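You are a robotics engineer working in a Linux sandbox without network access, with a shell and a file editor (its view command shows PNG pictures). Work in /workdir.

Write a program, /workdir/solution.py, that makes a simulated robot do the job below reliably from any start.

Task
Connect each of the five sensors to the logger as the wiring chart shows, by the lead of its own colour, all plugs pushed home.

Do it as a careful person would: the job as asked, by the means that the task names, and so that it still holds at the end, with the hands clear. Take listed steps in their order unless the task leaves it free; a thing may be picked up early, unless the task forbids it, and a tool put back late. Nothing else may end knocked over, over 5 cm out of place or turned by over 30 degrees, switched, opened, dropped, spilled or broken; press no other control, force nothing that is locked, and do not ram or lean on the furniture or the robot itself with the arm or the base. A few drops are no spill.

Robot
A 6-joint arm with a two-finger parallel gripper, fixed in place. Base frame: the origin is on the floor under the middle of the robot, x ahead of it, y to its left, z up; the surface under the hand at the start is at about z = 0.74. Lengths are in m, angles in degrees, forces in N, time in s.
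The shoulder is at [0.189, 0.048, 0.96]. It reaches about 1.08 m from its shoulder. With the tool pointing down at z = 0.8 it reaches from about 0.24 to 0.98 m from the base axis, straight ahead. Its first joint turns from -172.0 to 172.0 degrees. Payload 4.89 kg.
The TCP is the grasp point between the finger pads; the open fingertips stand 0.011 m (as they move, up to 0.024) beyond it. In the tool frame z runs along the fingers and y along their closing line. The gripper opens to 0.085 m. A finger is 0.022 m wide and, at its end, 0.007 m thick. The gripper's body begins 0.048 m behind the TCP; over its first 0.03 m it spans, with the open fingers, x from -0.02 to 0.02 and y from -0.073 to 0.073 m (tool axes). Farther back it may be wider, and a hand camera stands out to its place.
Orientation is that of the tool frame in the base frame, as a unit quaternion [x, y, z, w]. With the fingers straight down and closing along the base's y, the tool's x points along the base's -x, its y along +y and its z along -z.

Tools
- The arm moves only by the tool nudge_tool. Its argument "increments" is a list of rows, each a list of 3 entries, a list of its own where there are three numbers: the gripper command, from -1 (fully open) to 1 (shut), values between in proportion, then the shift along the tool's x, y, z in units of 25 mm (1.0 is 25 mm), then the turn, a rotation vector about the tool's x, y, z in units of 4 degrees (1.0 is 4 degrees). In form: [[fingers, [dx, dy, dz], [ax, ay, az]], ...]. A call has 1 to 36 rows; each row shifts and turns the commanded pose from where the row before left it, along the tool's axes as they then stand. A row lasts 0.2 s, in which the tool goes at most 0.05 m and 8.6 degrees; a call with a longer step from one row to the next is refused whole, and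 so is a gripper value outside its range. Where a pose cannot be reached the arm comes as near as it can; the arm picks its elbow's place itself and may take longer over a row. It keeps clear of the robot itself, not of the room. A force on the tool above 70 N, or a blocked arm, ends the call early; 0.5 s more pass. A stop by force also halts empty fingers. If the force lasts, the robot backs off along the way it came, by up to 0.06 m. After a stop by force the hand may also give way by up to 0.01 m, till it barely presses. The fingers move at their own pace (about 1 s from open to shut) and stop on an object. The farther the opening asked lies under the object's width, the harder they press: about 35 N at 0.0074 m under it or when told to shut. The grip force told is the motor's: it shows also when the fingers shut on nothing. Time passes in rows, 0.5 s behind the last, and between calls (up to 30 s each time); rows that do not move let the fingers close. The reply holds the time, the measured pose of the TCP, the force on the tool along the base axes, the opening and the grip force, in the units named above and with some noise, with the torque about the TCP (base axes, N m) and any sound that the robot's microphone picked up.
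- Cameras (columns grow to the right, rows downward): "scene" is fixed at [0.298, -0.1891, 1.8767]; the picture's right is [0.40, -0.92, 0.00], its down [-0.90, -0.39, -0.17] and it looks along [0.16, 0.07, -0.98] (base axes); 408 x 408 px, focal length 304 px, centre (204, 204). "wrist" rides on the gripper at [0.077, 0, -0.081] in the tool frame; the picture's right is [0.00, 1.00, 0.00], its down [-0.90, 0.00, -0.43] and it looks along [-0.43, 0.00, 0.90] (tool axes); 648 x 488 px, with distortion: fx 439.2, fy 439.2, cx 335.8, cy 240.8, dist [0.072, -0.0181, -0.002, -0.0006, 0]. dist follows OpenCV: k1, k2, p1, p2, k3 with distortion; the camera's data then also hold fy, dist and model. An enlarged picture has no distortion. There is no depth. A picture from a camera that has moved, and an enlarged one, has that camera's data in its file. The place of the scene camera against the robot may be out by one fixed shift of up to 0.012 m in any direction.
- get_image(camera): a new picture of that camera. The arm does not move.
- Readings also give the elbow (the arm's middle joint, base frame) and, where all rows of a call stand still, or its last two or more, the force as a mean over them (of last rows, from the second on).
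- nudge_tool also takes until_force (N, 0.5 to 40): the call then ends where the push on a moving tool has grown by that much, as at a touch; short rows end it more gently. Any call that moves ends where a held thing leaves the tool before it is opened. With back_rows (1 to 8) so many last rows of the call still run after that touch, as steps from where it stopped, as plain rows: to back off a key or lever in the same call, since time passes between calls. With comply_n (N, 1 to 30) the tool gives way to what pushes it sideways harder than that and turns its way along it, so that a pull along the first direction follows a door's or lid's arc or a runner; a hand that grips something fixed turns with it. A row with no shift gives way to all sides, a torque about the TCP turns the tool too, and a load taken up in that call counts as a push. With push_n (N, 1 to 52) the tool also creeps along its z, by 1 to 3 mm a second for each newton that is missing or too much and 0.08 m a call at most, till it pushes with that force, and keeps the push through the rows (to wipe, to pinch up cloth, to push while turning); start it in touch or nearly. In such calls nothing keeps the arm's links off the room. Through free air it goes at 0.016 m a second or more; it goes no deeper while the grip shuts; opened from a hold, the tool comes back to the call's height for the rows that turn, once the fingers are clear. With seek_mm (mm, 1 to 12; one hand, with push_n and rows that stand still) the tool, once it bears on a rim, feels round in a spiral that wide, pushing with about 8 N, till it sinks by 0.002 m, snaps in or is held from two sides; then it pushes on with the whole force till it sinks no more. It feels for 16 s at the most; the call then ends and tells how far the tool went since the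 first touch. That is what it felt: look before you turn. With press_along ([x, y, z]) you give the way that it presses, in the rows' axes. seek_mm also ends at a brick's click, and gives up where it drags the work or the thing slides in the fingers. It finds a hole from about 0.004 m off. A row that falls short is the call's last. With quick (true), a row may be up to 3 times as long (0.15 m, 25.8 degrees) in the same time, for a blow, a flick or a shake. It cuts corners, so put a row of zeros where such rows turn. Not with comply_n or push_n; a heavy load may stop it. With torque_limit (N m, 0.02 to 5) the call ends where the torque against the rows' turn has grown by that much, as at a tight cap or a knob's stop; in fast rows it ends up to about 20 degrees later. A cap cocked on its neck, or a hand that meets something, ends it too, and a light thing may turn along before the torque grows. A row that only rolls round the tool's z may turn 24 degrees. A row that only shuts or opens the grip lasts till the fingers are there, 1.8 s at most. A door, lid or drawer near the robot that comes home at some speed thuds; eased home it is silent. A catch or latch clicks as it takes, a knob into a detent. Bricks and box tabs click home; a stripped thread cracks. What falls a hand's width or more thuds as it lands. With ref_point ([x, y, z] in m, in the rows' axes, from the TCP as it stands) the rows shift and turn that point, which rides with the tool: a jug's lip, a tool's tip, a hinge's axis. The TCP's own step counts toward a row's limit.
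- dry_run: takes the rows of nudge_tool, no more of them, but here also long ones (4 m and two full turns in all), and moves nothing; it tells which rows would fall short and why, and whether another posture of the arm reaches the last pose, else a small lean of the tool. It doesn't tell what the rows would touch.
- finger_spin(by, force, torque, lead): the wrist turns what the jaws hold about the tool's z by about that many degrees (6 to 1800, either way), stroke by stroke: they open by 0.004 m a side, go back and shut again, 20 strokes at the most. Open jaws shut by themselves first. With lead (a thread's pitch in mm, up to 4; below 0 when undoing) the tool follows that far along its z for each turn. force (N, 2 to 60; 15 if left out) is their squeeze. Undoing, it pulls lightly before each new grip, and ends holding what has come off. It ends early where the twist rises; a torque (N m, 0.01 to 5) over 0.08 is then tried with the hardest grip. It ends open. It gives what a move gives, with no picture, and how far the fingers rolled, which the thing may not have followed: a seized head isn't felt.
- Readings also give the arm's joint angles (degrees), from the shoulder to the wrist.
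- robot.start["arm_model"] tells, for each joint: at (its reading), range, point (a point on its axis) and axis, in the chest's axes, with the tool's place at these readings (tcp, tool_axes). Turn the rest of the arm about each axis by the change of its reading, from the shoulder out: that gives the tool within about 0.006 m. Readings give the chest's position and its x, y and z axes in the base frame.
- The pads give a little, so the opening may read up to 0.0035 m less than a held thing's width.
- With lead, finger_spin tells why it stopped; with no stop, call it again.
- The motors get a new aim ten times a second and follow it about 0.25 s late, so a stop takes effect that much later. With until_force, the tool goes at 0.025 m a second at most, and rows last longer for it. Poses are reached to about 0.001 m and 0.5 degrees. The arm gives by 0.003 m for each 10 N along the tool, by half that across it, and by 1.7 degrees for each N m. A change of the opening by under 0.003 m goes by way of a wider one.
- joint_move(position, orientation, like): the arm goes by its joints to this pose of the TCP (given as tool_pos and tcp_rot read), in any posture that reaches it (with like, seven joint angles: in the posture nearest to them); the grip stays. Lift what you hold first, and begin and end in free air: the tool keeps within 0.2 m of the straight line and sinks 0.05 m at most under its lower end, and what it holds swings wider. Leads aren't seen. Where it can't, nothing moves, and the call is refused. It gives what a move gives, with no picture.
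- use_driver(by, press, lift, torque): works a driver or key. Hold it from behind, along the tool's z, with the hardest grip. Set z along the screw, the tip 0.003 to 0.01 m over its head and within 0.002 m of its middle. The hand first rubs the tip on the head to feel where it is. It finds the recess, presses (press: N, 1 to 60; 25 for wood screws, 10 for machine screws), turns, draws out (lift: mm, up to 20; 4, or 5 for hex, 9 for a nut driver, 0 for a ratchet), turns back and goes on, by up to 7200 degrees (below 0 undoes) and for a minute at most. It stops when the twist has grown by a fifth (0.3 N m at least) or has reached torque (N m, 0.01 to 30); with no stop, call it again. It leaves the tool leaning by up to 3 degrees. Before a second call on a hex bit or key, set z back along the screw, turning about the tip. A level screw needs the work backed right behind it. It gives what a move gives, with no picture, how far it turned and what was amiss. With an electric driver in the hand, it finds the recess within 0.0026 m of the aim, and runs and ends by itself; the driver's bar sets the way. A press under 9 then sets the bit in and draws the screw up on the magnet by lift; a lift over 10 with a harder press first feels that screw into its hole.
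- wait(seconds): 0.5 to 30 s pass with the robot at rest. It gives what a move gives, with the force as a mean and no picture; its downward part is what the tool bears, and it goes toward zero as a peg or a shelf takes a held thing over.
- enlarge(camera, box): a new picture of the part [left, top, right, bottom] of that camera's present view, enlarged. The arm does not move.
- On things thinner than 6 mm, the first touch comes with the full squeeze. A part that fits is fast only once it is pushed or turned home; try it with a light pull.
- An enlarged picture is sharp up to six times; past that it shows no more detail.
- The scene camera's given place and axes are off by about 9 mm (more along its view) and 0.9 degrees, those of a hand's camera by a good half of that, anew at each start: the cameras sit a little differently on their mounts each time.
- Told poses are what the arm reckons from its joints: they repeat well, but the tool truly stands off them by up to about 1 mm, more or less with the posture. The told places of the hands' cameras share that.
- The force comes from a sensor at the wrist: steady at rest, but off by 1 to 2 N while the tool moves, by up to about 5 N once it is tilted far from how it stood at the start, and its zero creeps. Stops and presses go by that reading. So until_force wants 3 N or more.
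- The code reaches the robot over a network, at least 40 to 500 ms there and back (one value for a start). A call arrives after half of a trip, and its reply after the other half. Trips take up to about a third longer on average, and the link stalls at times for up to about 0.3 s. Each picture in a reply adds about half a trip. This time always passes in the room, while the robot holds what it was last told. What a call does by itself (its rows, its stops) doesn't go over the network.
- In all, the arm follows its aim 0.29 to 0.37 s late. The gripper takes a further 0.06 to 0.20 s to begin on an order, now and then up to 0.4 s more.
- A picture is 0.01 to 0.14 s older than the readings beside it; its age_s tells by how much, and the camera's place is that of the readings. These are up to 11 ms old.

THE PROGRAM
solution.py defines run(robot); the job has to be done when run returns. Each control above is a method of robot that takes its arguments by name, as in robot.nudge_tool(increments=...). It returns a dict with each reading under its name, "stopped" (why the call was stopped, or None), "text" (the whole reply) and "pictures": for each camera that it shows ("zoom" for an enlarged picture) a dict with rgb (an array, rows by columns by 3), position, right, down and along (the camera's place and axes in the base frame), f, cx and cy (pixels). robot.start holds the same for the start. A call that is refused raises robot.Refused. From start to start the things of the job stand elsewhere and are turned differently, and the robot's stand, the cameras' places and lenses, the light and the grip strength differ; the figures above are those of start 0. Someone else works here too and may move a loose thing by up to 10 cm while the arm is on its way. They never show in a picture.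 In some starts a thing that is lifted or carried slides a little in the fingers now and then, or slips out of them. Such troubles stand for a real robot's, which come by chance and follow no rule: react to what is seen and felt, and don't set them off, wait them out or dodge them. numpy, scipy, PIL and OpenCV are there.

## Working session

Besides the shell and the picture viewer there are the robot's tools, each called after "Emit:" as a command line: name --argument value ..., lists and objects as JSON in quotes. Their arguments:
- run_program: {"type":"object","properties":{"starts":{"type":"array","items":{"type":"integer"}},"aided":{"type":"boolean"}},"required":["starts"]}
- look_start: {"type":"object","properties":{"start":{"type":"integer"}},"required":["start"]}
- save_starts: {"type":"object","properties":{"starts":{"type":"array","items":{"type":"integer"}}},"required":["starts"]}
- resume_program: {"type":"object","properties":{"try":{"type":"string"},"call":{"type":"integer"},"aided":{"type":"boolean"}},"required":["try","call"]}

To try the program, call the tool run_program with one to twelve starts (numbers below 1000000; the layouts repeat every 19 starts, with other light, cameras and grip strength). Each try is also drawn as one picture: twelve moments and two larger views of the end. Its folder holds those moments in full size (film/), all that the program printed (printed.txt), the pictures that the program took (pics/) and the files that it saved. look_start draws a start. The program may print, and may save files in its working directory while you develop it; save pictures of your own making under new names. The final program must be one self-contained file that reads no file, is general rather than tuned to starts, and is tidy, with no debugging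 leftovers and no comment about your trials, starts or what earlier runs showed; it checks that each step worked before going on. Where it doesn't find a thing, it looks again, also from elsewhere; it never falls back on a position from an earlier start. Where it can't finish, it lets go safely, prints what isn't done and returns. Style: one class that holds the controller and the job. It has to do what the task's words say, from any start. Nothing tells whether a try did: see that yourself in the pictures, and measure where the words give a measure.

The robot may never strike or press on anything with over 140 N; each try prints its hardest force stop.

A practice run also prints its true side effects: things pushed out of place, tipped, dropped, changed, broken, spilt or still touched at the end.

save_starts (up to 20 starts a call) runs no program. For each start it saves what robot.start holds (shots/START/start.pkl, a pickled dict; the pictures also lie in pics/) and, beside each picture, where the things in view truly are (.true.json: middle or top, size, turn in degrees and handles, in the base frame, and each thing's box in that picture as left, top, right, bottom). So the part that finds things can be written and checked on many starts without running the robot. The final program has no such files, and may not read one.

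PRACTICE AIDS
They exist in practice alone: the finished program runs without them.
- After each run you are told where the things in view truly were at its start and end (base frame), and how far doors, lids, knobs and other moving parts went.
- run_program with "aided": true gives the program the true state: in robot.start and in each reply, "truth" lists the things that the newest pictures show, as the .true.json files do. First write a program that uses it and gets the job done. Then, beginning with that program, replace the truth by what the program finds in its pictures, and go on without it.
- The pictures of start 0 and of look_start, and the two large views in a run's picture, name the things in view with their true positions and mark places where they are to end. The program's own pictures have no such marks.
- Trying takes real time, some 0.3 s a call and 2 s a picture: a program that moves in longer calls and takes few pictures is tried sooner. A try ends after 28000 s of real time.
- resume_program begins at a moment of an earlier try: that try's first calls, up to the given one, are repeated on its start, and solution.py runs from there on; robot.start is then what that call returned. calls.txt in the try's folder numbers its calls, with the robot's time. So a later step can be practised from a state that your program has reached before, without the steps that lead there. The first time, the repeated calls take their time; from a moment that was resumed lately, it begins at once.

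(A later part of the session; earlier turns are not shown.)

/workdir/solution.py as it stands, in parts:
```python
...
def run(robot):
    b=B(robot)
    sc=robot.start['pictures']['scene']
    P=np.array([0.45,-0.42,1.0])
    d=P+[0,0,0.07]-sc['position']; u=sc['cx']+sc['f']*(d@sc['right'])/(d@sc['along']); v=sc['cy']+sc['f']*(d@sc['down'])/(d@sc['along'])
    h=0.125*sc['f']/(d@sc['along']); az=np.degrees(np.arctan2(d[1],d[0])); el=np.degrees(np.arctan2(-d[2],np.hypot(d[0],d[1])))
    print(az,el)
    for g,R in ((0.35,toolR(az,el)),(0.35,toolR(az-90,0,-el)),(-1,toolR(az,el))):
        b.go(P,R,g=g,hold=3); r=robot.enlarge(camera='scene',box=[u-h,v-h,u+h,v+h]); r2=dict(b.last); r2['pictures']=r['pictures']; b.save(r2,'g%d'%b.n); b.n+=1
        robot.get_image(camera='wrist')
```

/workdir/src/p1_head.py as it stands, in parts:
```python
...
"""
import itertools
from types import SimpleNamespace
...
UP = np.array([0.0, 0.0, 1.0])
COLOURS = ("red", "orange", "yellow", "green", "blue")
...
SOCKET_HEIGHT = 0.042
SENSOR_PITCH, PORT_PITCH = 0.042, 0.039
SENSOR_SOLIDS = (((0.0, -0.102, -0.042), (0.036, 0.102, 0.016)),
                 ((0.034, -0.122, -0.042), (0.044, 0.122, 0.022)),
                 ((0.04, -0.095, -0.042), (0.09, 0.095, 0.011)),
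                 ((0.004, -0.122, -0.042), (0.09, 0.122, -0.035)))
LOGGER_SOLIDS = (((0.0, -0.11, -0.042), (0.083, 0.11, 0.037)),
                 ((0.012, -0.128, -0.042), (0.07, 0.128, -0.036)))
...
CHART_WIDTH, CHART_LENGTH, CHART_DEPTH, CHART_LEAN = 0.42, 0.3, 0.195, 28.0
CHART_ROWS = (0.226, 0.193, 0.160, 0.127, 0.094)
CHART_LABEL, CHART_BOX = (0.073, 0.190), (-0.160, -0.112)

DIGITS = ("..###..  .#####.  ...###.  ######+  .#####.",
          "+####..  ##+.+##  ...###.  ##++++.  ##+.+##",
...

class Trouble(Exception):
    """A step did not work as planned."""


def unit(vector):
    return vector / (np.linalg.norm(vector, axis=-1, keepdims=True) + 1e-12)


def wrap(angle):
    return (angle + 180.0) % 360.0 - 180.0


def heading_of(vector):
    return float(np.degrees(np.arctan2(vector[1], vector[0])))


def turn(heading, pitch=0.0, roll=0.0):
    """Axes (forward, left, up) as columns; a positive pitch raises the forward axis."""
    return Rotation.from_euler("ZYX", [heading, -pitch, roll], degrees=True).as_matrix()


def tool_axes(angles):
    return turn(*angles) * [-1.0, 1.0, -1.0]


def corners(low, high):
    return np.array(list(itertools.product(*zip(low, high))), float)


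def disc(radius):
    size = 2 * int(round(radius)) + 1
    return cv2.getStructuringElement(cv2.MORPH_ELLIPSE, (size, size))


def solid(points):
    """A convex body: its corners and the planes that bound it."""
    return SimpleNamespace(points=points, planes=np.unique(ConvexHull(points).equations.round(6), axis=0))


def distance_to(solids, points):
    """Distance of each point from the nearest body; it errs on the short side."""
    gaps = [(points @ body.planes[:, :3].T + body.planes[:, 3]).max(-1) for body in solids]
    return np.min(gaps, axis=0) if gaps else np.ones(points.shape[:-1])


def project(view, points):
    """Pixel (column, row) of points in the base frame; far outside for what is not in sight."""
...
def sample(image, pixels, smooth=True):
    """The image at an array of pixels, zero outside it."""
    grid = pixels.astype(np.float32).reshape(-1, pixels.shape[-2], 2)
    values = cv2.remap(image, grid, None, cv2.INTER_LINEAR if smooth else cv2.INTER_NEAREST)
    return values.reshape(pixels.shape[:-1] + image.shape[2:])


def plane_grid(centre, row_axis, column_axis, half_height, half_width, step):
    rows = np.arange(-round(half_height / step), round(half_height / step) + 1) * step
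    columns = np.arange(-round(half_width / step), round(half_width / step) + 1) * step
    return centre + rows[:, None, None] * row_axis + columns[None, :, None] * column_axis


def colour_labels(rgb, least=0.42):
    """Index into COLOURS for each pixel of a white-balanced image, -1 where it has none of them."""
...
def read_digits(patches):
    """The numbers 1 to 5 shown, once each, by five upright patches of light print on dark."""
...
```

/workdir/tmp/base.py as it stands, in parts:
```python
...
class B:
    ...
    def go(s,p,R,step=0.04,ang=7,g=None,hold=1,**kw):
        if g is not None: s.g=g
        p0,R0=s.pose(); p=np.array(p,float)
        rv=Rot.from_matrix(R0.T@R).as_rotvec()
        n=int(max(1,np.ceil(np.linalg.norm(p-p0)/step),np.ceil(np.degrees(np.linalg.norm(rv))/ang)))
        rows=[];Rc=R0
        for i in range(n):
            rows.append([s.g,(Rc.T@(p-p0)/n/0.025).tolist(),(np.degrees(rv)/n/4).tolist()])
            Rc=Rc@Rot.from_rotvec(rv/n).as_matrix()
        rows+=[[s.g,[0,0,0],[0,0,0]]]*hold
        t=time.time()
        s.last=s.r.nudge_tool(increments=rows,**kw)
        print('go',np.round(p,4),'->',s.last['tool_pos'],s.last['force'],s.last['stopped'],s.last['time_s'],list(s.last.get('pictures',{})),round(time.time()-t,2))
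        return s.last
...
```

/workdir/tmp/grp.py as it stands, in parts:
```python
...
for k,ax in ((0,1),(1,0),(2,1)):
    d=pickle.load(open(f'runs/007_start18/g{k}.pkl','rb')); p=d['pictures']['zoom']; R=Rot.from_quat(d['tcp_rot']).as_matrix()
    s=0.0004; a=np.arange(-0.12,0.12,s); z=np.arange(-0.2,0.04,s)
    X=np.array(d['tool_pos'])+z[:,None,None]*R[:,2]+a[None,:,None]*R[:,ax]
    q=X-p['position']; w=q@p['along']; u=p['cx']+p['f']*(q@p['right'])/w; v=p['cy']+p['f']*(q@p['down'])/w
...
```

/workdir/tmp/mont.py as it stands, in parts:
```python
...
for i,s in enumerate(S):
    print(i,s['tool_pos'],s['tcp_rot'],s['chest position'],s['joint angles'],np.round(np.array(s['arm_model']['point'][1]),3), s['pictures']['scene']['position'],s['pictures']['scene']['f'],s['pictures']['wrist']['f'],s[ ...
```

View /workdir/tmp/m.jpg

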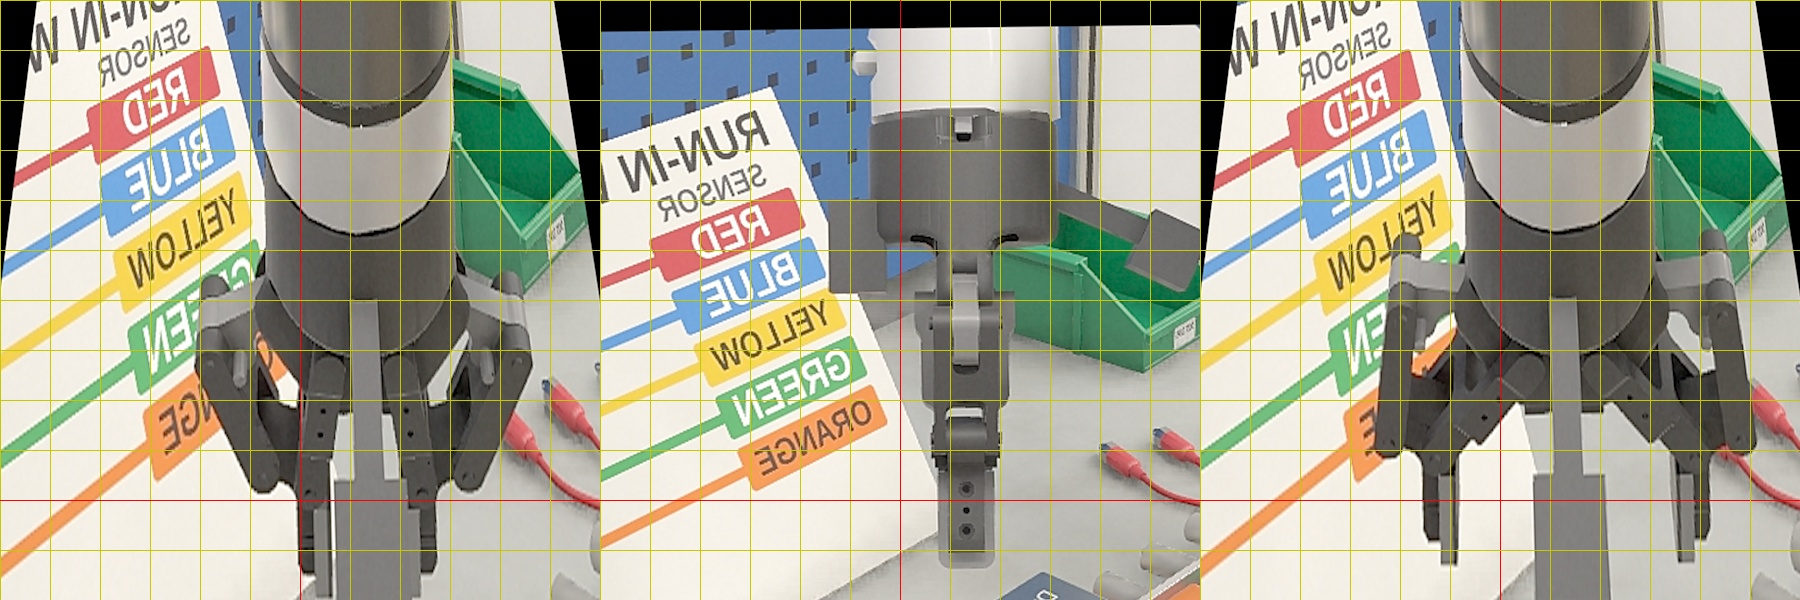

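```bash
cd /workdir; df -h . | tail -1; python3 - <<'E'
s=open('src/p1_head.py').read()
a=s.index('DIGITS = ('); b=s.index('\n\n\nclass Trouble')
s=s[:a]+'''DIGITS = (".+###..  .####+.  .#####.  ...###.  ######+",
          "#####..  ######+  ###+##+  ..+###.  ##++...",
          "#++##..  +#..+##  .+..+##  ..####.  ##+....",
          "..###..  ....##+  ...+##.  .##.##.  ######.",
          "..+##..  ...###.  ..####.  .#+.##.  ###+###",
          "..+##..  .+##+..  ....+##  ##++##+  ....+##",
          "..+##..  .##+...  ##...##  #######  ++..+##",
          "++###++  #######  #######  ....##.  ######+",
          "#######  #######  .#####.  ....##.  .####+.")

OPEN = 0.085
UPPER_ARM, FOREARM, WRIST_SIDE, WRIST_LINK, HAND_LENGTH = 0.425, 0.392, 0.133, 0.1, 0.242'''+s[b:]
s+='''

def fingertip(opening):
    """How far the fingertips stand beyond the TCP."""
    return np.sqrt(0.057 ** 2 - (opening / 2 - 0.006) ** 2) - 0.033


def finger_blocks(opening):
    """The corners of the blocks that make up the two fingers, in the tool frame."""
    gap, tip = opening / 2, fingertip(opening)
    blocks = [corners((-0.011, gap, tip - 0.038), (0.011, gap + 0.007, tip)),
              corners((-0.008, gap, tip - 0.04), (0.008, gap + 0.014, tip - 0.007)),
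              np.vstack([corners((-0.014, gap, tip - 0.05), (0.014, gap + 0.034, tip - 0.035)),
                         corners((-0.019, 0.01, -0.09), (0.019, 0.069, -0.06))])]
    return blocks + [block * [1, -1, 1] for block in blocks]


@functools.lru_cache(maxsize=None)
def hand_points(opening):
    """Points on the outside of the gripper, in the tool frame."""
    edges = [np.linspace(a, b, 4) for block in finger_blocks(opening)
             for a, b in itertools.combinations(block[ConvexHull(block).vertices], 2)
             if np.count_nonzero(a - b) == 1 or a[0] * b[0] > 0 > (a[2] + 0.055) * (b[2] + 0.055)]
    around = np.radians(np.arange(0, 360, 45))
    rings = [np.column_stack([0.04 * np.cos(around), 0.04 * np.sin(around), np.full(8, z)])
             for z in (-0.1, -0.14, -0.18)]
    points = np.vstack(edges + rings + [corners((-0.055, -0.015, -0.125), (-0.03, 0.015, -0.085))])
    return np.unique(points.round(4), axis=0)
'''
s=s.replace('import itertools','import functools\nimport itertools')
open('src/p1_head.py','w').write(s)
E
cat > src/p2_ctrl.py <<'E'


class Wiring:
    """The controller and the job."""

    def __init__(self, robot):
        self.robot = robot
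        self.reading = robot.start
        self.opening = OPEN
        self.angles = np.zeros(3)
        self.take_measured_pose()
        first_joint = np.array(robot.start["arm_model"]["point"][0])
        self.shoulder = np.array(robot.start["chest position"]) + first_joint
        self.wide = robot.start["pictures"]["wrist"]
        self.told_eye = (self.wide["position"] - self.aim) @ self.aim_axes
        self.told_axes = self.aim_axes.T @ np.column_stack([self.wide[k] for k in ("right", "down", "along")])
        self.mount = np.zeros(6)
        self.white = None
        self.table = 0.74
        self.devices = []
        self.sockets = {}
        self.chart = None
        self.clutter = []

    # ---------------------------------------------------------------- moving

    def measured_pose(self):
        return np.array(self.reading["tool_pos"]), Rotation.from_quat(self.reading["tcp_rot"]).as_matrix()

    def take_measured_pose(self):
        """Take the pose that the arm reports as the one it was told to hold."""
        self.aim, self.aim_axes = self.measured_pose()
        heading, pitch, roll = Rotation.from_matrix(self.aim_axes * [-1, 1, -1]).as_euler("ZYX", degrees=True)
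        self.angles = np.array([self.angles[0] + wrap(heading - self.angles[0]), -pitch, roll])

    def force(self):
        return np.array(self.reading.get("mean force", self.reading["force"]))

    def row(self, shift=(0, 0, 0), spin=(0, 0, 0)):
        fingers = float(np.clip(1 - 2 * self.opening / OPEN, -1, 1))
        return [fingers, [float(s) / 0.025 for s in shift], [float(a) / 4 for a in spin]]

    def follow(self, poses, speed=0.24, rest=1, pressing=False, **options):
        """Move in straight lines through (place, angles) poses; tell whether the last was reached."""
        rows, marks = [], []
        place, axes, angles = self.aim, self.aim_axes, self.angles
        for goal, goal_angles in poses:
            count = max(1, int(np.ceil(np.linalg.norm(goal - place) / (0.2 * speed))),
                        int(np.ceil(np.linalg.norm(goal_angles - angles) / 7.0)))
            for step, step_angles in zip(np.linspace(place, goal, count + 1)[1:],
                                         np.linspace(angles, goal_angles, count + 1)[1:]):
                step_axes = tool_axes(step_angles)
                spin = Rotation.from_matrix(axes.T @ step_axes).as_rotvec(degrees=True)
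                rows.append(self.row((step - place) @ axes, spin))
                place, axes, angles = step, step_axes, step_angles
                marks.append((place, axes, angles))
        rows += [self.row()] * rest
        marks += marks[-1:] * rest
        for first in range(0, len(rows), 36):
            self.reading = self.robot.nudge_tool(increments=rows[first:first + 36], **options)
            self.aim, self.aim_axes, self.angles = marks[first:first + 36][-1]
            place, axes = self.measured_pose()
            twist = Rotation.from_matrix(axes.T @ self.aim_axes).magnitude()
            if self.reading["stopped"] or np.linalg.norm(place - self.aim) > 0.012 or twist > 0.06:
                self.take_measured_pose()
                return False
        if not pressing and np.linalg.norm(self.force()) < 3:
            self.aim = self.aim + 0.4 * (place - self.aim)
            self.aim_axes = self.aim_axes @ Rotation.from_rotvec(
                0.4 * Rotation.from_matrix(self.aim_axes.T @ axes).as_rotvec()).as_matrix()
        return True

    def shift(self, by, **options):
        return self.follow([(self.aim + by, self.angles)], **options)

    def set_opening(self, opening):
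        self.opening = opening
        self.reading = self.robot.nudge_tool(increments=[self.row()])

    def bearing(self, place):
        """The angle of the first joint with the hand pointing down over this place."""
        offset = (place - self.shoulder)[:2]
        return heading_of(offset) - np.degrees(np.arcsin(min(1.0, WRIST_SIDE / np.linalg.norm(offset))))

    def within_wrist_range(self, place, heading):
        """The same heading, or the nearest that the last joint allows."""
        bearing = self.bearing(place)
        return bearing + float(np.clip(wrap(heading - bearing), -168, 168))

    def arm_spheres(self, place, axes):
        """Centres of the wrist and forearm, or None where the pose is out of reach."""
        wrist = place - HAND_LENGTH * axes[:, 2]
        if np.linalg.norm((wrist - self.shoulder)[:2]) < 0.25:
            return None
        side = turn(self.bearing(wrist))[:, 1]
        inner = wrist - WRIST_LINK * unit(np.cross(axes[:, 2], side))
        elbow_side = inner - WRIST_SIDE * side
        span = np.linalg.norm(elbow_side - self.shoulder)
        if not 0.2 < span < UPPER_ARM + FOREARM - 0.012:
            return None
        return np.array([wrist, inner, elbow_side, elbow_side + 0.12 * (self.shoulder - elbow_side) / span])

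    def obstacles(self):
        return [body for thing in self.devices + [self.chart] * bool(self.chart)
                for body in thing.solids] + self.clutter

    def clearance(self, place, angles, opening):
        """The least gap between hand or arm and the things that stand on the table; -1 out of reach."""
        axes = tool_axes(angles)
        arm = self.arm_spheres(place, axes)
        if arm is None or abs(angles[0] - self.bearing(place)) > 171:
            return -1.0
        housing = self.told_eye + corners((-0.014, -0.017, -0.04), (0.021, 0.017, 0.0))
        hand = place + np.vstack([hand_points(round(opening, 3)), housing]) @ axes.T
        bodies = self.obstacles()
        return min(distance_to(bodies, hand).min(), distance_to(bodies, arm).min() - 0.065)

    def way_is_free(self, poses, margin=0.015):
        """Whether the straight lines through the poses keep clear; the two ends may be tighter."""
        opening = max(self.opening, self.reading["opening"])
        steps = [np.r_[self.aim, self.angles]]
        for place, angles in poses:
            goal = np.r_[place, angles]
            count = int(max(np.linalg.norm((goal - steps[-1])[:3]) / 0.025, np.abs(goal - steps[-1])[3:].max() / 10))
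            steps += list(np.linspace(steps[-1], goal, count + 2)[1:])
        ends = min(self.clearance(step[:3], step[3:], opening) for step in (steps[0], steps[-1]))
        least = min(margin, max(ends - 0.002, -0.5))
        return all(self.clearance(step[:3], step[3:], opening) >= least for step in steps[1:-1])

    def travel(self, place, angles):
        """Go to a pose through free air, above the leads and clear of what stands on the table."""
        goal = (np.asarray(place, float), np.asarray(angles, float))

        def over(pose, height, inward):
            offset = (pose[0] - self.shoulder) * [1, 1, 0]
            spot = pose[0] - inward * unit(offset) * (np.linalg.norm(offset) > 0.6)
            return np.r_[spot[:2], max(spot[2], self.table + height)], pose[1]

        def middle(height):
            offsets = (np.array([self.aim, goal[0]]) - self.shoulder) * [1, 1, 0]
            spot = self.shoulder + 0.45 * unit(unit(offsets).sum(0))
            return np.r_[spot[:2], self.table + height], (self.angles + goal[1]) / 2

        here = (self.aim, self.angles)
        ways = [[over(here, 0.1, 0), over(here, height, inward)] + [middle(height)] * detour
                + [over(goal, height, inward), over(goal, 0.1, 0), goal]
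                for detour in (0, 1) for inward in (0, 0.08, 0.2) for height in (0.1, 0.15, 0.22, 0.32)]
        for way in ways:
            way = [pose for pose, before in zip(way, [here] + way)
                   if np.abs(np.r_[pose] - np.r_[before]).max() > 1e-6] or [goal]
            if self.way_is_free(way):
                if self.follow(way, rest=2):
                    return
                self.shift(0.02 * UP)
                raise Trouble("the arm stopped short of its goal")
        raise Trouble("there is no free way for the arm")

    # ---------------------------------------------------------------- looking

    def look(self, box=None):
        """A new picture of the wrist camera, or of a part of its view, enlarged."""
        if box is None:
            picture = self.robot.get_image(camera="wrist")["pictures"]["wrist"]
        else:
            picture = self.robot.enlarge(camera="wrist", box=[int(b) for b in box])["pictures"]["zoom"]
        rgb = picture["rgb"].astype(np.float32) / 255
        if self.white is None:
            grey = rgb[(rgb.min(2) > 0.7 * rgb.max(2)) & (rgb.max(2) > 0.3)]
            self.white = np.median(grey / grey.mean(1, keepdims=True), 0) if len(grey) else np.ones(3, np.float32)
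        view = self.camera(picture)
        view.rgb = rgb / self.white
        view.tool, view.tool_axes = self.measured_pose()
        view.clear = np.full(rgb.shape[:2], 1, np.uint8)
        for block in finger_blocks(self.reading["opening"]):
            outline = project(view, view.tool + block @ view.tool_axes.T).astype(np.int32)
            cv2.fillConvexPoly(view.clear, cv2.convexHull(outline), 0)
        view.clear = cv2.erode(view.clear, disc(4 if self.mount.any() else 20))
        return view

    def camera(self, picture):
        view = SimpleNamespace(
            told_eye=np.array(picture["position"]),
            told_axes=Rotation.from_matrix(np.column_stack([picture[k] for k in ("right", "down", "along")])).as_matrix(),
            lens=np.array([[picture["f"], 0, picture["cx"] - 0.5],
                           [0, picture.get("fy", picture["f"]), picture["cy"] - 0.5], [0, 0, 1]]),
            dist=np.array(picture.get("dist", np.zeros(5)), float))
        return self.mounted(view, self.mount)

    @staticmethod
    def mounted(view, mount):
        """Correct the told place and axes of the camera for the way it really sits."""
        view.eye = view.told_eye + view.told_axes @ mount[:3]
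        view.axes = view.told_axes @ Rotation.from_rotvec(mount[3:]).as_matrix()
        return view

    def viewpoint(self, target, distance, angles, drop=0.0):
        """The TCP's place that shows the target from this far, `drop` degrees below the picture's middle."""
        sight = self.told_axes @ [0, np.sin(np.radians(drop)), np.cos(np.radians(drop))]
        return target - tool_axes(angles) @ (self.told_eye + distance * sight)

    def look_at(self, target, distance, angles, drop=0.0):
        """Look at the target with open fingers, from the nearest pose to the one asked that is free."""
        for farther, lean in itertools.product((0, 0.04, -0.04, 0.09), (0, -8, 8, -16, 16, 28)):
            leaning = np.add(angles, [0, lean, 0])
            place = self.viewpoint(target, distance + farther, leaning, drop)
            leaning[0] = self.within_wrist_range(place, leaning[0])
            if place[2] > self.table + 0.11 and self.clearance(place, leaning, OPEN) > 0.03:
                if self.clearance(self.aim, self.angles, OPEN) > 0.01 and self.aim[2] > self.table + 0.07:
                    self.opening = OPEN
                self.travel(place, leaning)
                if self.reading["opening"] < OPEN - 0.005:
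                    self.set_opening(OPEN)
                return self.look()
        raise Trouble("there is no free place to look from")

    def views_from(self, wishes):
        """The views that can be had, one for each (target, distance, angles, drop)."""
        for wish in wishes:
            try:
                yield self.look_at(*wish)
            except Trouble:
                continue
E
cat > src/p3_setup.py <<'E'

    # ---------------------------------------------------------------- the sensors, the logger and the chart

    def find_sensors(self, view):
        """The places of five coloured blocks that stand in a row, in the order of COLOURS."""
        step = 0.002
        grid = plane_grid(np.r_[view.eye[:2], self.table + 0.05], [1, 0, 0], [0, 1, 0], 0.7, 0.7, step)
        labels = colour_labels(sample(view.rgb, project(view, grid)))
        blocks = []
        for index in range(len(COLOURS)):
            thick = cv2.morphologyEx((labels == index).astype(np.uint8), cv2.MORPH_OPEN, disc(0.008 / step))
            _, _, stats, middles = cv2.connectedComponentsWithStats(thick)
            blocks.append([grid[round(y), round(x)] for (x, y), stat in zip(middles[1:], stats[1:])
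                           if 0.0005 < stat[4] * step ** 2 < 0.0026 and max(stat[2:4]) * step < 0.075])
        best, least = None, 0.008
        for places in map(np.array, itertools.product(*blocks)):
            along = np.linalg.svd(places - places.mean(0))[2][0]
            ranks = np.argsort(np.argsort(places @ along)) - 2
            error = np.linalg.norm(places - places.mean(0) - SENSOR_PITCH * ranks[:, None] * along, axis=1).mean()
            if error < least:
                best, least = places, error
        return best

    def device(self, holes, shapes):
        """A device, given its row of sockets; they face the robot."""
        middle = holes.mean(0)
        along = np.linalg.svd(holes - middle)[2][0]
        back = unit(np.cross(along, UP))
        heading = heading_of(back * np.sign(back @ (middle - self.shoulder)))
        axes = turn(heading)
        return SimpleNamespace(holes=holes, middle=middle, heading=heading, axes=axes, shapes=shapes,
                               solids=[solid(middle + corners(*shape) @ axes.T) for shape in shapes])

    @staticmethod
    def hole_map(view, middle, axes, half_height, half_width, step):
        """A piece of a device's face, and how much each place on it looks like a socket's dark hole."""
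        grid = plane_grid(middle, -axes[:, 2], -axes[:, 1], half_height, half_width, step)
        pixels = project(view, grid)
        light = np.log(sample(view.rgb, pixels).max(-1) + 0.05)
        inner = cv2.GaussianBlur(light, (0, 0), 0.0012 / step)
        rim = np.min([ndimage.shift(inner, 0.0062 / step * np.array([np.cos(a), np.sin(a)]), order=0, mode="nearest")
                      for a in np.radians(np.arange(0, 360, 45))], axis=0)
        seen = cv2.erode(sample(view.clear, pixels, False), disc(0.005 / step))
        return grid, light, np.maximum(rim - inner, 0) * seen

    def find_hole(self, view, guess, axes, reach):
        """The point of the face where a hole shows within `reach` of the guess, or None."""
        step = 0.0002
        grid, light, score = self.hole_map(view, guess, axes, reach + 0.008, reach + 0.008, step)
        score[np.linalg.norm(grid - guess, axis=-1) > reach] = 0
        if score.max() < 0.3:
            return None
        point = grid[np.unravel_index(score.argmax(), score.shape)]
        for _ in range(3):
            off = np.linalg.norm(grid - point, axis=-1)
            dark, bright = np.median(light[off < 0.002]), np.median(light[(off > 0.0045) & (off < 0.006)])
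            weight = np.clip((bright - light) / max(bright - dark, 0.1) * 2 - 0.5, 0, 1) * (off < 0.0048)
            point = np.tensordot(weight, grid, 2) / (weight.sum() + 1e-9)
        return point if 0.0024 < np.sqrt(weight.sum() / np.pi) * step < 0.0043 else None

    def find_row(self, view, device, reach):
        """Where the view shows the device's five holes, up to `reach` along the row from where expected."""
        step = 0.001
        grid, _, score = self.hole_map(view, device.middle, device.axes, 0.025, reach + 0.1, step)
        score = cv2.dilate(np.minimum(score, 0.6), disc(0.002 / step))
        teeth = (device.holes - device.middle) @ device.axes[:, 1] / step
        total = sum(ndimage.shift(score, (0, tooth), order=0) for tooth in teeth)
        total[np.abs((grid - device.middle) @ device.axes[:, 1]) > reach] = 0
        total = cv2.GaussianBlur(total, (0, 0), 1.5)
        if total.max() < 1.0:
            return [None] * 5
        offset = grid[np.unravel_index(total.argmax(), total.shape)] - device.middle
        return [self.find_hole(view, hole + offset, device.axes, 0.004) for hole in device.holes]

    def locate_devices(self):
        """Find the sensors and, in line with them, the logger, to within a centimetre."""
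        self.follow([(np.r_[self.aim[:2], max(self.aim[2], self.table + 0.36)], self.angles)], rest=0)
        spots = [np.array([x, y, self.table]) for x in (0.6, 0.7, 0.45) for y in (-0.08, -0.35, 0.2)]
        for view in self.views_from((spot, 0.52, (0, 0, 0), -3) for spot in spots):
            blocks = self.find_sensors(view)
            if blocks is None:
                continue
            rough = self.device(blocks, SENSOR_SOLIDS)
            ranks = np.argsort(np.argsort(blocks @ rough.axes[:, 1])) - 2
            middle = np.r_[(rough.middle - 0.014 * rough.axes[:, 0])[:2], self.table + SOCKET_HEIGHT]
            left = rough.axes[:, 1]
            sensors = self.device(middle + SENSOR_PITCH * ranks[:, None] * left, SENSOR_SOLIDS)
            for side in (-1, 1):
                centre = middle + 0.25 * side * left
                logger = self.device(centre - PORT_PITCH * np.arange(-2, 3)[:, None] * left, LOGGER_SOLIDS)
                for front in self.views_from([((middle + centre) / 2, 0.38, (sensors.heading, 12, 0), 2)]):
                    ports = self.find_row(front, logger, 0.06)
                    offsets = [port - hole for port, hole in zip(ports, logger.holes) if port is not None]
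                    if len(offsets) >= 4:
                        moved = np.mean(offsets, 0) @ left * left
                        self.devices = [sensors, self.device(logger.holes + moved, LOGGER_SOLIDS)]
                        return
        raise Trouble("the sensors and the logger were not found")

    def adjust(self, views, sightings):
        """Fit the ten holes and the camera's seat on the hand to all sightings (view, hole, pixel)."""
        which_view, which_hole, pixels = map(np.array, zip(*sightings))
        guess = np.vstack([device.holes for device in self.devices])

        def errors(values):
            holes = values[6:].reshape(-1, 3)
            shown = np.array([project(self.mounted(view, values[:6]), holes) for view in views])
            return np.r_[(shown[which_view, which_hole] - pixels).ravel() / 0.4,
                         values[:3] / 0.005, values[3:6] / 0.01, (holes - guess).ravel() / 0.03]

        fit = optimize.least_squares(errors, np.r_[self.mount, guess.ravel()], loss="soft_l1", x_scale=0.001)
        self.mount = fit.x[:6]
        misses = np.linalg.norm(errors(fit.x)[:2 * len(pixels)].reshape(-1, 2), axis=1) * 0.4
        counts = np.bincount(which_hole[misses < 2], minlength=10).reshape(2, 5)
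        devices = []
        for device, holes, seen in zip(self.devices, fit.x[6:].reshape(2, 5, 3), counts):
            if np.sum(seen >= 3) < 3:
                return False
            ranks = np.argsort(np.argsort(device.holes @ device.axes[:, 1]))
            line = np.polyfit(ranks[seen >= 3], holes[seen >= 3], 1)
            devices.append(self.device(ranks[:, None] * line[0] + line[1], device.shapes))
        self.devices = devices
        self.table = np.mean([device.middle[2] for device in devices]) - SOCKET_HEIGHT
        return np.median(misses) < 1.0

    def measure_sockets(self):
        """Look at the sockets from many sides: that tells both their places and the camera's own."""
        sensors, logger = self.devices
        views, sightings = [], []
        for extra in (0, 12, -12):
            stances = ((sensors, 0.22, -32, 20, 0), (sensors, 0.24, 25, 8, -10), (sensors, 0.3, 0, 22, 8),
                       (logger, 0.24, -30, 8, 10), (logger, 0.2, 0, 24, -6), (logger, 0.22, 38, 18, 0))
            for view in self.views_from((device.middle, distance, (device.heading + yaw + extra, pitch, roll), 2)
                                        for device, distance, yaw, pitch, roll in stances):
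                points = self.find_row(view, sensors, 0.016) + self.find_row(view, logger, 0.016)
                sightings += [(len(views), index, project(view, point))
                              for index, point in enumerate(points) if point is not None]
                views.append(view)
            if len(views) >= 5 and len(sightings) >= 25 and self.adjust(views, sightings):
                numbers = self.port_numbers(views)
                if numbers:
                    for names, device in zip((COLOURS, numbers), self.devices):
                        self.sockets.update({name: SimpleNamespace(place=hole, heading=device.heading, axes=device.axes)
                                             for name, hole in zip(names, device.holes)})
                    return
        raise Trouble("the sockets could not be measured")

    def port_numbers(self, views):
        """The numbers printed over the logger's ports."""
        logger = self.devices[1]
        spots = logger.holes + 0.023 * UP
        for view in sorted(views, key=lambda view: -unit(logger.middle - view.eye) @ logger.axes[:, 0]):
            grids = [plane_grid(spot, -UP, -logger.axes[:, 1], 0.012, 0.012, 0.0004) for spot in spots]
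            numbers = read_digits([sample(view.rgb, project(view, grid)).mean(-1) for grid in grids])
            if numbers:
                return numbers
        return None

    def on_chart(self, pose, places):
        """Base-frame points of (left, up) places on a chart that stands at (x, y, heading)."""
        x, y, heading = (np.asarray(value)[..., None] for value in pose)
        left, up = np.moveaxis(np.asarray(places, float), -1, 0)
        back, rise = up * np.sin(np.radians(CHART_LEAN)), up * np.cos(np.radians(CHART_LEAN))
        cos, sin = np.cos(np.radians(heading)), np.sin(np.radians(heading))
        return np.stack(np.broadcast_arrays(x + back * cos - left * sin, y + back * sin + left * cos,
                                            self.table + rise), -1)

    def find_chart(self, view):
        """The pose (x, y, heading) at which the chart's print lies best on the picture, or None."""
        bright = np.percentile(view.rgb.min(2), 85)
        coloured = (colour_labels(view.rgb) >= 0) & (view.rgb.max(2) > 0.45 * bright)
        dark = (view.rgb.max(2) < 0.45 * bright) & (view.clear > 0)
        paper = (view.rgb.min(2) > 0.6 * bright) & ~coloured
        rows = np.array(CHART_ROWS)
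        (label_in, label_out), (box_out, box_in) = CHART_LABEL, CHART_BOX
        marks = [(coloured, itertools.product((label_in + 0.003, label_out - 0.003), np.r_[rows - 0.01, rows + 0.01])),
                 (coloured, itertools.product((-0.09, -0.02, 0.05), rows)),
                 (dark, itertools.product((box_out + 0.004, box_in - 0.004), np.r_[rows - 0.01, rows + 0.01])),
                 (paper, itertools.product((label_out + 0.005, label_in - 0.005, box_in + 0.005, box_out - 0.005),
                                           np.r_[rows - 0.009, rows + 0.009])),
                 (paper, itertools.product(np.linspace(-0.16, 0.19, 12), (rows[-1] - 0.02, rows[-1] - 0.05)))]
        marks = [(mask.astype(np.float32), np.array(list(places))) for mask, places in marks]
        start = np.mean([device.middle for device in self.devices], 0) + 0.2 * self.devices[0].axes[:, 0]
        best, span = np.r_[start[:2], self.devices[0].heading], np.array([0.2, 0.3, 28.0])
        for count, blur in ((41, 4.0), (15, 2.0), (11, 1.0), (9, 0.7)):
            poses = np.stack(np.meshgrid(*np.linspace(best - span, best + span, count).T)).reshape(3, -1, count)
            score = np.mean([sample(cv2.GaussianBlur(mask, (0, 0), blur),
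                                    project(view, self.on_chart(pose, places))).mean(-1)
                             for pose in poses.transpose(2, 0, 1) for mask, places in marks], axis=()) \
                .reshape(count, len(marks), -1).mean(1).T
            best = poses.reshape(3, -1)[:, score.argmax()]
            span = span * 4 / (count - 1)
        return best if score.max() > 0.55 else None

    def read_chart(self):
        """Find the chart and read from it the port of each colour."""
        heading = self.devices[0].heading
        target = np.mean([device.middle for device in self.devices], 0) + 0.26 * self.devices[0].axes[:, 0] + 0.1 * UP
        for yaw, pitch, distance in ((0, 22, 0.5), (0, 26, 0.42), (-15, 22, 0.46), (15, 18, 0.55), (0, 10, 0.55)):
            for view in self.views_from([(target, distance, (heading + yaw, pitch, 0), -6)]):
                pose = self.find_chart(view)
                if pose is None:
                    continue
                target = self.on_chart(pose, [(0.0, CHART_ROWS[2])])[0]
                self.stand_chart(pose)
                wiring = self.read_rows(view, pose)
                if wiring:
                    return wiring
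        raise Trouble("the wiring chart could not be read")

    def stand_chart(self, pose):
        half = CHART_WIDTH / 2
        sheet = self.on_chart(pose, list(itertools.product((-half, half), (0, CHART_LENGTH))))
        back = turn(pose[2])[:, 0]
        foot = np.vstack([sheet[::2], sheet[::2] + CHART_DEPTH * back])
        self.chart = SimpleNamespace(pose=pose, solids=[solid(np.vstack([sheet, sheet + 0.012 * back])),
                                                        solid(np.vstack([foot, foot + 0.005 * UP]))])

    def read_rows(self, view, pose):
        """For each colour the number in the box at which its line ends, or None if any is unclear."""
        def pixels(left, up, half_width, half_height):
            places = plane_grid(np.array([left, up]), [0, -1], [-1, 0], half_height, half_width, 0.0005)
            return project(view, self.on_chart(pose, places.reshape(-1, 2)).reshape(places.shape[:2] + (3,)))

        boxes = [pixels(np.mean(CHART_BOX), row, 0.018, 0.0135) for row in CHART_ROWS]
        if min(sample(view.clear, box, False).mean() for box in boxes) < 0.98:
            return None
        numbers = read_digits([sample(view.rgb, box).mean(-1) for box in boxes])
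        ends = [colour_labels(sample(view.rgb, pixels(CHART_BOX[1] + 0.01, row, 0.006, 0.006))) for row in CHART_ROWS]
        votes = np.array([np.bincount(end[end >= 0], minlength=5) for end in ends])
        if not numbers or votes.max(1).min() < 40 or len(set(votes.argmax(1))) < 5:
            return None
        return {COLOURS[colour]: number for colour, number in zip(votes.argmax(1), numbers)}
E
cat > src/dev.py <<'E'


# ---- development harness (not part of the final program)
import pickle as _pk, time as _time, traceback as _tb
_LOG = []
def _fmt(x, depth=0):
    if isinstance(x, np.ndarray):
        return np.array2string(x, precision=4, suppress_small=True, max_line_width=400).replace('\n', '') if x.size <= 16 else f'<{x.shape}>'
    if isinstance(x, (float, np.floating)): return f'{x:.4g}'
    if isinstance(x, SimpleNamespace):
        if hasattr(x, 'rgb'): return f'<view {getattr(x,"index","")}>'
        return '{' + ' '.join(f'{k}={_fmt(v, depth+1)}' for k, v in vars(x).items() if k not in ('axes', 'solids', 'shapes', 'tool_axes'))[:500] + '}' if depth < 3 else '{..}'
    if isinstance(x, (list, tuple)): return '[' + ', '.join(_fmt(v, depth+1) for v in x[:12]) + ']'
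    if isinstance(x, dict): return '{' + ', '.join(f'{k}:{_fmt(v, depth+1)}' for k, v in x.items()) + '}'
    return str(x)
def log(*a):
    line = ' '.join(_fmt(x) for x in a); _LOG.append(line)
    with open(_LOGNAME, 'a') as f: f.write(line + '\n')
_LOGNAME = 'log.txt'
class _Rec:
    def __init__(s, robot):
        s._r = robot; s.start = robot.start; s.Refused = robot.Refused; s.calls = []; s.pics = 0
        s.calls.append(('start', {}, s._strip(robot.start)))
    def _strip(s, rep):
        d = {k: v for k, v in rep.items() if k != 'pictures'}
        d['pictures'] = {c: {k: v for k, v in p.items() if k != 'rgb'} for c, p in rep.get('pictures', {}).items()}
        return d
    def __getattr__(s, name):
        def call(**kw):
            rep = getattr(s._r, name)(**kw)
            s.calls.append((name, kw, s._strip(rep)))
            n = len(s.calls) - 1
            if name in ('get_image', 'enlarge'):
                s.pics += 1; log(f'    #{n} {name} pic{s.pics}')
            else:
                extra = [l for l in rep['text'].split('\n') if l.split(':')[0] not in ('time_s','tool_pos','tcp_rot','force','mean force','wrist_torque','opening','gripper_force','joint angles','elbow','chest position','chest axes',"joints allow a turn about the tool's z of")]
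                log(f'    #{n} {name}', len(kw.get('increments', [])), {k: v for k, v in kw.items() if k != 'increments'} or '', 't', rep.get('time_s'), np.array(rep.get('tool_pos', 0)), 'F', np.array(rep.get('mean force', rep.get('force', 0))), 'op', rep.get('opening'), rep.get('gripper_force'), ' | '.join(extra)[:260])
            return rep
        return call
    def dump(s):
        _pk.dump(s.calls, open('rec.pkl', 'wb'))
_QUIET = set('measured_pose take_measured_pose force row follow shift set_opening bearing within_wrist_range arm_spheres obstacles clearance way_is_free travel camera mounted viewpoint views_from device hole_map find_hole on_chart look look_at find_row'.split()) | set(globals().get('_MORE_QUIET', ()))
def _trace():
    import inspect
    for name, fn in list(vars(Wiring).items()):
        if not inspect.isfunction(fn) or name.startswith('_') or name in _QUIET or inspect.isgeneratorfunction(fn): continue
        def make(name, fn):
            def wrapped(self, *a, **k):
                n = len(_LOG); loud = name in _LOUD
                if loud: log('>', name, list(a), k or '')
                t = _time.process_time()
                try: out = fn(self, *a, **k)
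                except Trouble as e:
                    log('!', name, 'Trouble:', e); raise
                if out is not None or not loud: log('<', name, '' if loud else _fmt(list(a))[:120], '=', _fmt(out)[:900], f'({_time.process_time()-t:.1f}s)')
                return out
            return wrapped
        setattr(Wiring, name, make(name, fn))
    look = Wiring.look
    def look2(self, *a, **k):
        v = look(self, *a, **k); v.index = getattr(self.robot, 'pics', 0); return v
    Wiring.look = look2
_LOUD = set(globals().get('_LOUD', ()))
_trace()
def run(robot):
    rec = _Rec(robot)
    try: dev_main(rec)
    except Exception:
        log(_tb.format_exc()); raise
    finally: rec.dump()
E
cat > src/main_setup.py <<'E'


def dev_main(robot):
    job = Wiring(robot)
    job.locate_devices(); job.measure_sockets()
    log('mount', job.mount * 1000, 'table', job.table, [d.middle for d in job.devices], [d.heading for d in job.devices])
    w = job.read_chart()
    print(w, job.chart.pose.round(3), round(job.table, 4), (job.mount * 1000).round(1))
E
cat > tmp/replay.py <<'E'
import pickle,glob,cv2,numpy as np,re
class Refused(Exception): pass
class End(Exception): pass
def load(run):
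    calls=pickle.load(open(run+'/rec.pkl','rb'))
    files=sorted(glob.glob(run+'/pics/*.png'),key=lambda f:(int(re.search(r'(\d+)_\w+.png',f).group(1)),f))
    k=0
    for name,kw,rep in calls:
        for cam in sorted(rep['pictures']):
            assert files[k].endswith(cam+'.png'),(files[k],cam)
            rep['pictures'][cam]['file']=files[k]; k+=1
    return calls
def fill(rep):
    rep=dict(rep); rep['pictures']={c:dict(p,rgb=cv2.imread(p['file'])[...,::-1].copy()) for c,p in rep['pictures'].items()}; return rep
class Replay:
    """gives back the recorded replies in order; moves are matched loosely"""
    Refused=Refused
    def __init__(s,run):
        s.calls=load(run); s.start=fill(s.calls[0][2]); s.k=0; s.pics=0
    def __getattr__(s,name):
        def call(**kw):
            s.k+=1
            if s.k>=len(s.calls): raise End('end of record')
            if s.calls[s.k][0]!=name: raise End(f'call {s.k}: {name} but recorded {s.calls[s.k][0]}')
            s.pics+=name in('get_image','enlarge')
            return fill(s.calls[s.k][2])
        return call
def module(parts,extra=''):
    import types
    m=types.ModuleType('sol'); src=''.join(open(f).read() for f in parts)+extra
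    open('/workdir/tmp/_sol.py','w').write(src)
    exec(compile(src,'/workdir/tmp/_sol.py','exec'),m.__dict__); return m
E
cat > tmp/t2.py <<'E'
import sys,glob,pickle,time,numpy as np
sys.path.insert(0,'tmp'); from replay import *
np.set_printoptions(precision=3,suppress=True,linewidth=200)
S=module(sorted(glob.glob('src/p*.py')))
class R: pass
for s in range(19,29):
    r=R(); r.start=pickle.load(open(f'shots/{s%19}/start.pkl','rb'))
    job=S.Wiring(r)
    def view(k):
        d=pickle.load(open(f'runs/006_start{s}/v{k:02d}.pkl','rb')); job.reading=d; r.get_image=lambda camera:d; return job.look()
    v=view(0); b=job.find_sensors(v)
    if b is None: print(s,None); continue
    dev=job.device(b,S.SENSOR_SOLIDS); job.devices=[dev,job.device(b-[0,0.25,0],S.LOGGER_SOLIDS)]
    t=time.time(); v=view(1); pose=job.find_chart(v)
    print(s,dev.middle,round(dev.heading,1),pose,pose is not None and job.read_rows(v,pose),round(time.time()-t,1))
E
python3 tmp/t2.py
```

```text
/dev/vda        252G  1.6G   80G   2% /
19 [0.558 0.031 0.79 ] -0.3 [  0.766  -0.203 -12.274] None 0.7
20 [ 0.509 -0.125  0.79 ] 0.0 [ 0.698 -0.257 -9.04 ] None 0.8
21 None
22 None
23 [ 0.558 -0.125  0.79 ] 0.2 [ 0.691 -0.25  -4.551] None 0.9
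24 [ 0.558 -0.067  0.79 ] -0.8 [ 0.689 -0.218 -9.748] None 0.9
25 [0.618 0.037 0.79 ] 0.5 [ 0.769 -0.108 -3.031] {'red': 2, 'blue': 1, 'yellow': 4, 'green': 5, 'orange': 3} 0.9
26 [ 0.565 -0.025  0.79 ] 0.8 [ 0.786 -0.243 -1.852] None 0.9
27 [ 0.571 -0.014  0.79 ] -0.3 [ 0.707 -0.124  5.42 ] {'red': 2, 'blue': 1, 'yellow': 4, 'green': 5, 'orange': 3} 0.9
28 [ 0.565 -0.125  0.79 ] 1.0 [ 0.699 -0.212  0.49 ] None 0.9
```

```bash
cd /workdir; cat > build.sh <<'E'
#!/bin/bash
# build.sh main_xxx  -> dev build ; build.sh final -> clean file
cd /workdir
if [ "$1" = final ]; then cat src/p*.py src/z_run.py > solution.py; else cat src/p*.py src/devcfg.py src/dev.py src/$1.py > solution.py; fi
python3 -m py_compile solution.py && wc -l solution.py
E
chmod +x build.sh; cat > src/devcfg.py <<'E'

_MORE_QUIET = ()
_LOUD = ('locate_devices', 'measure_sockets', 'read_chart')
E
./build.sh main_setup
```

```text
719 solution.py
```

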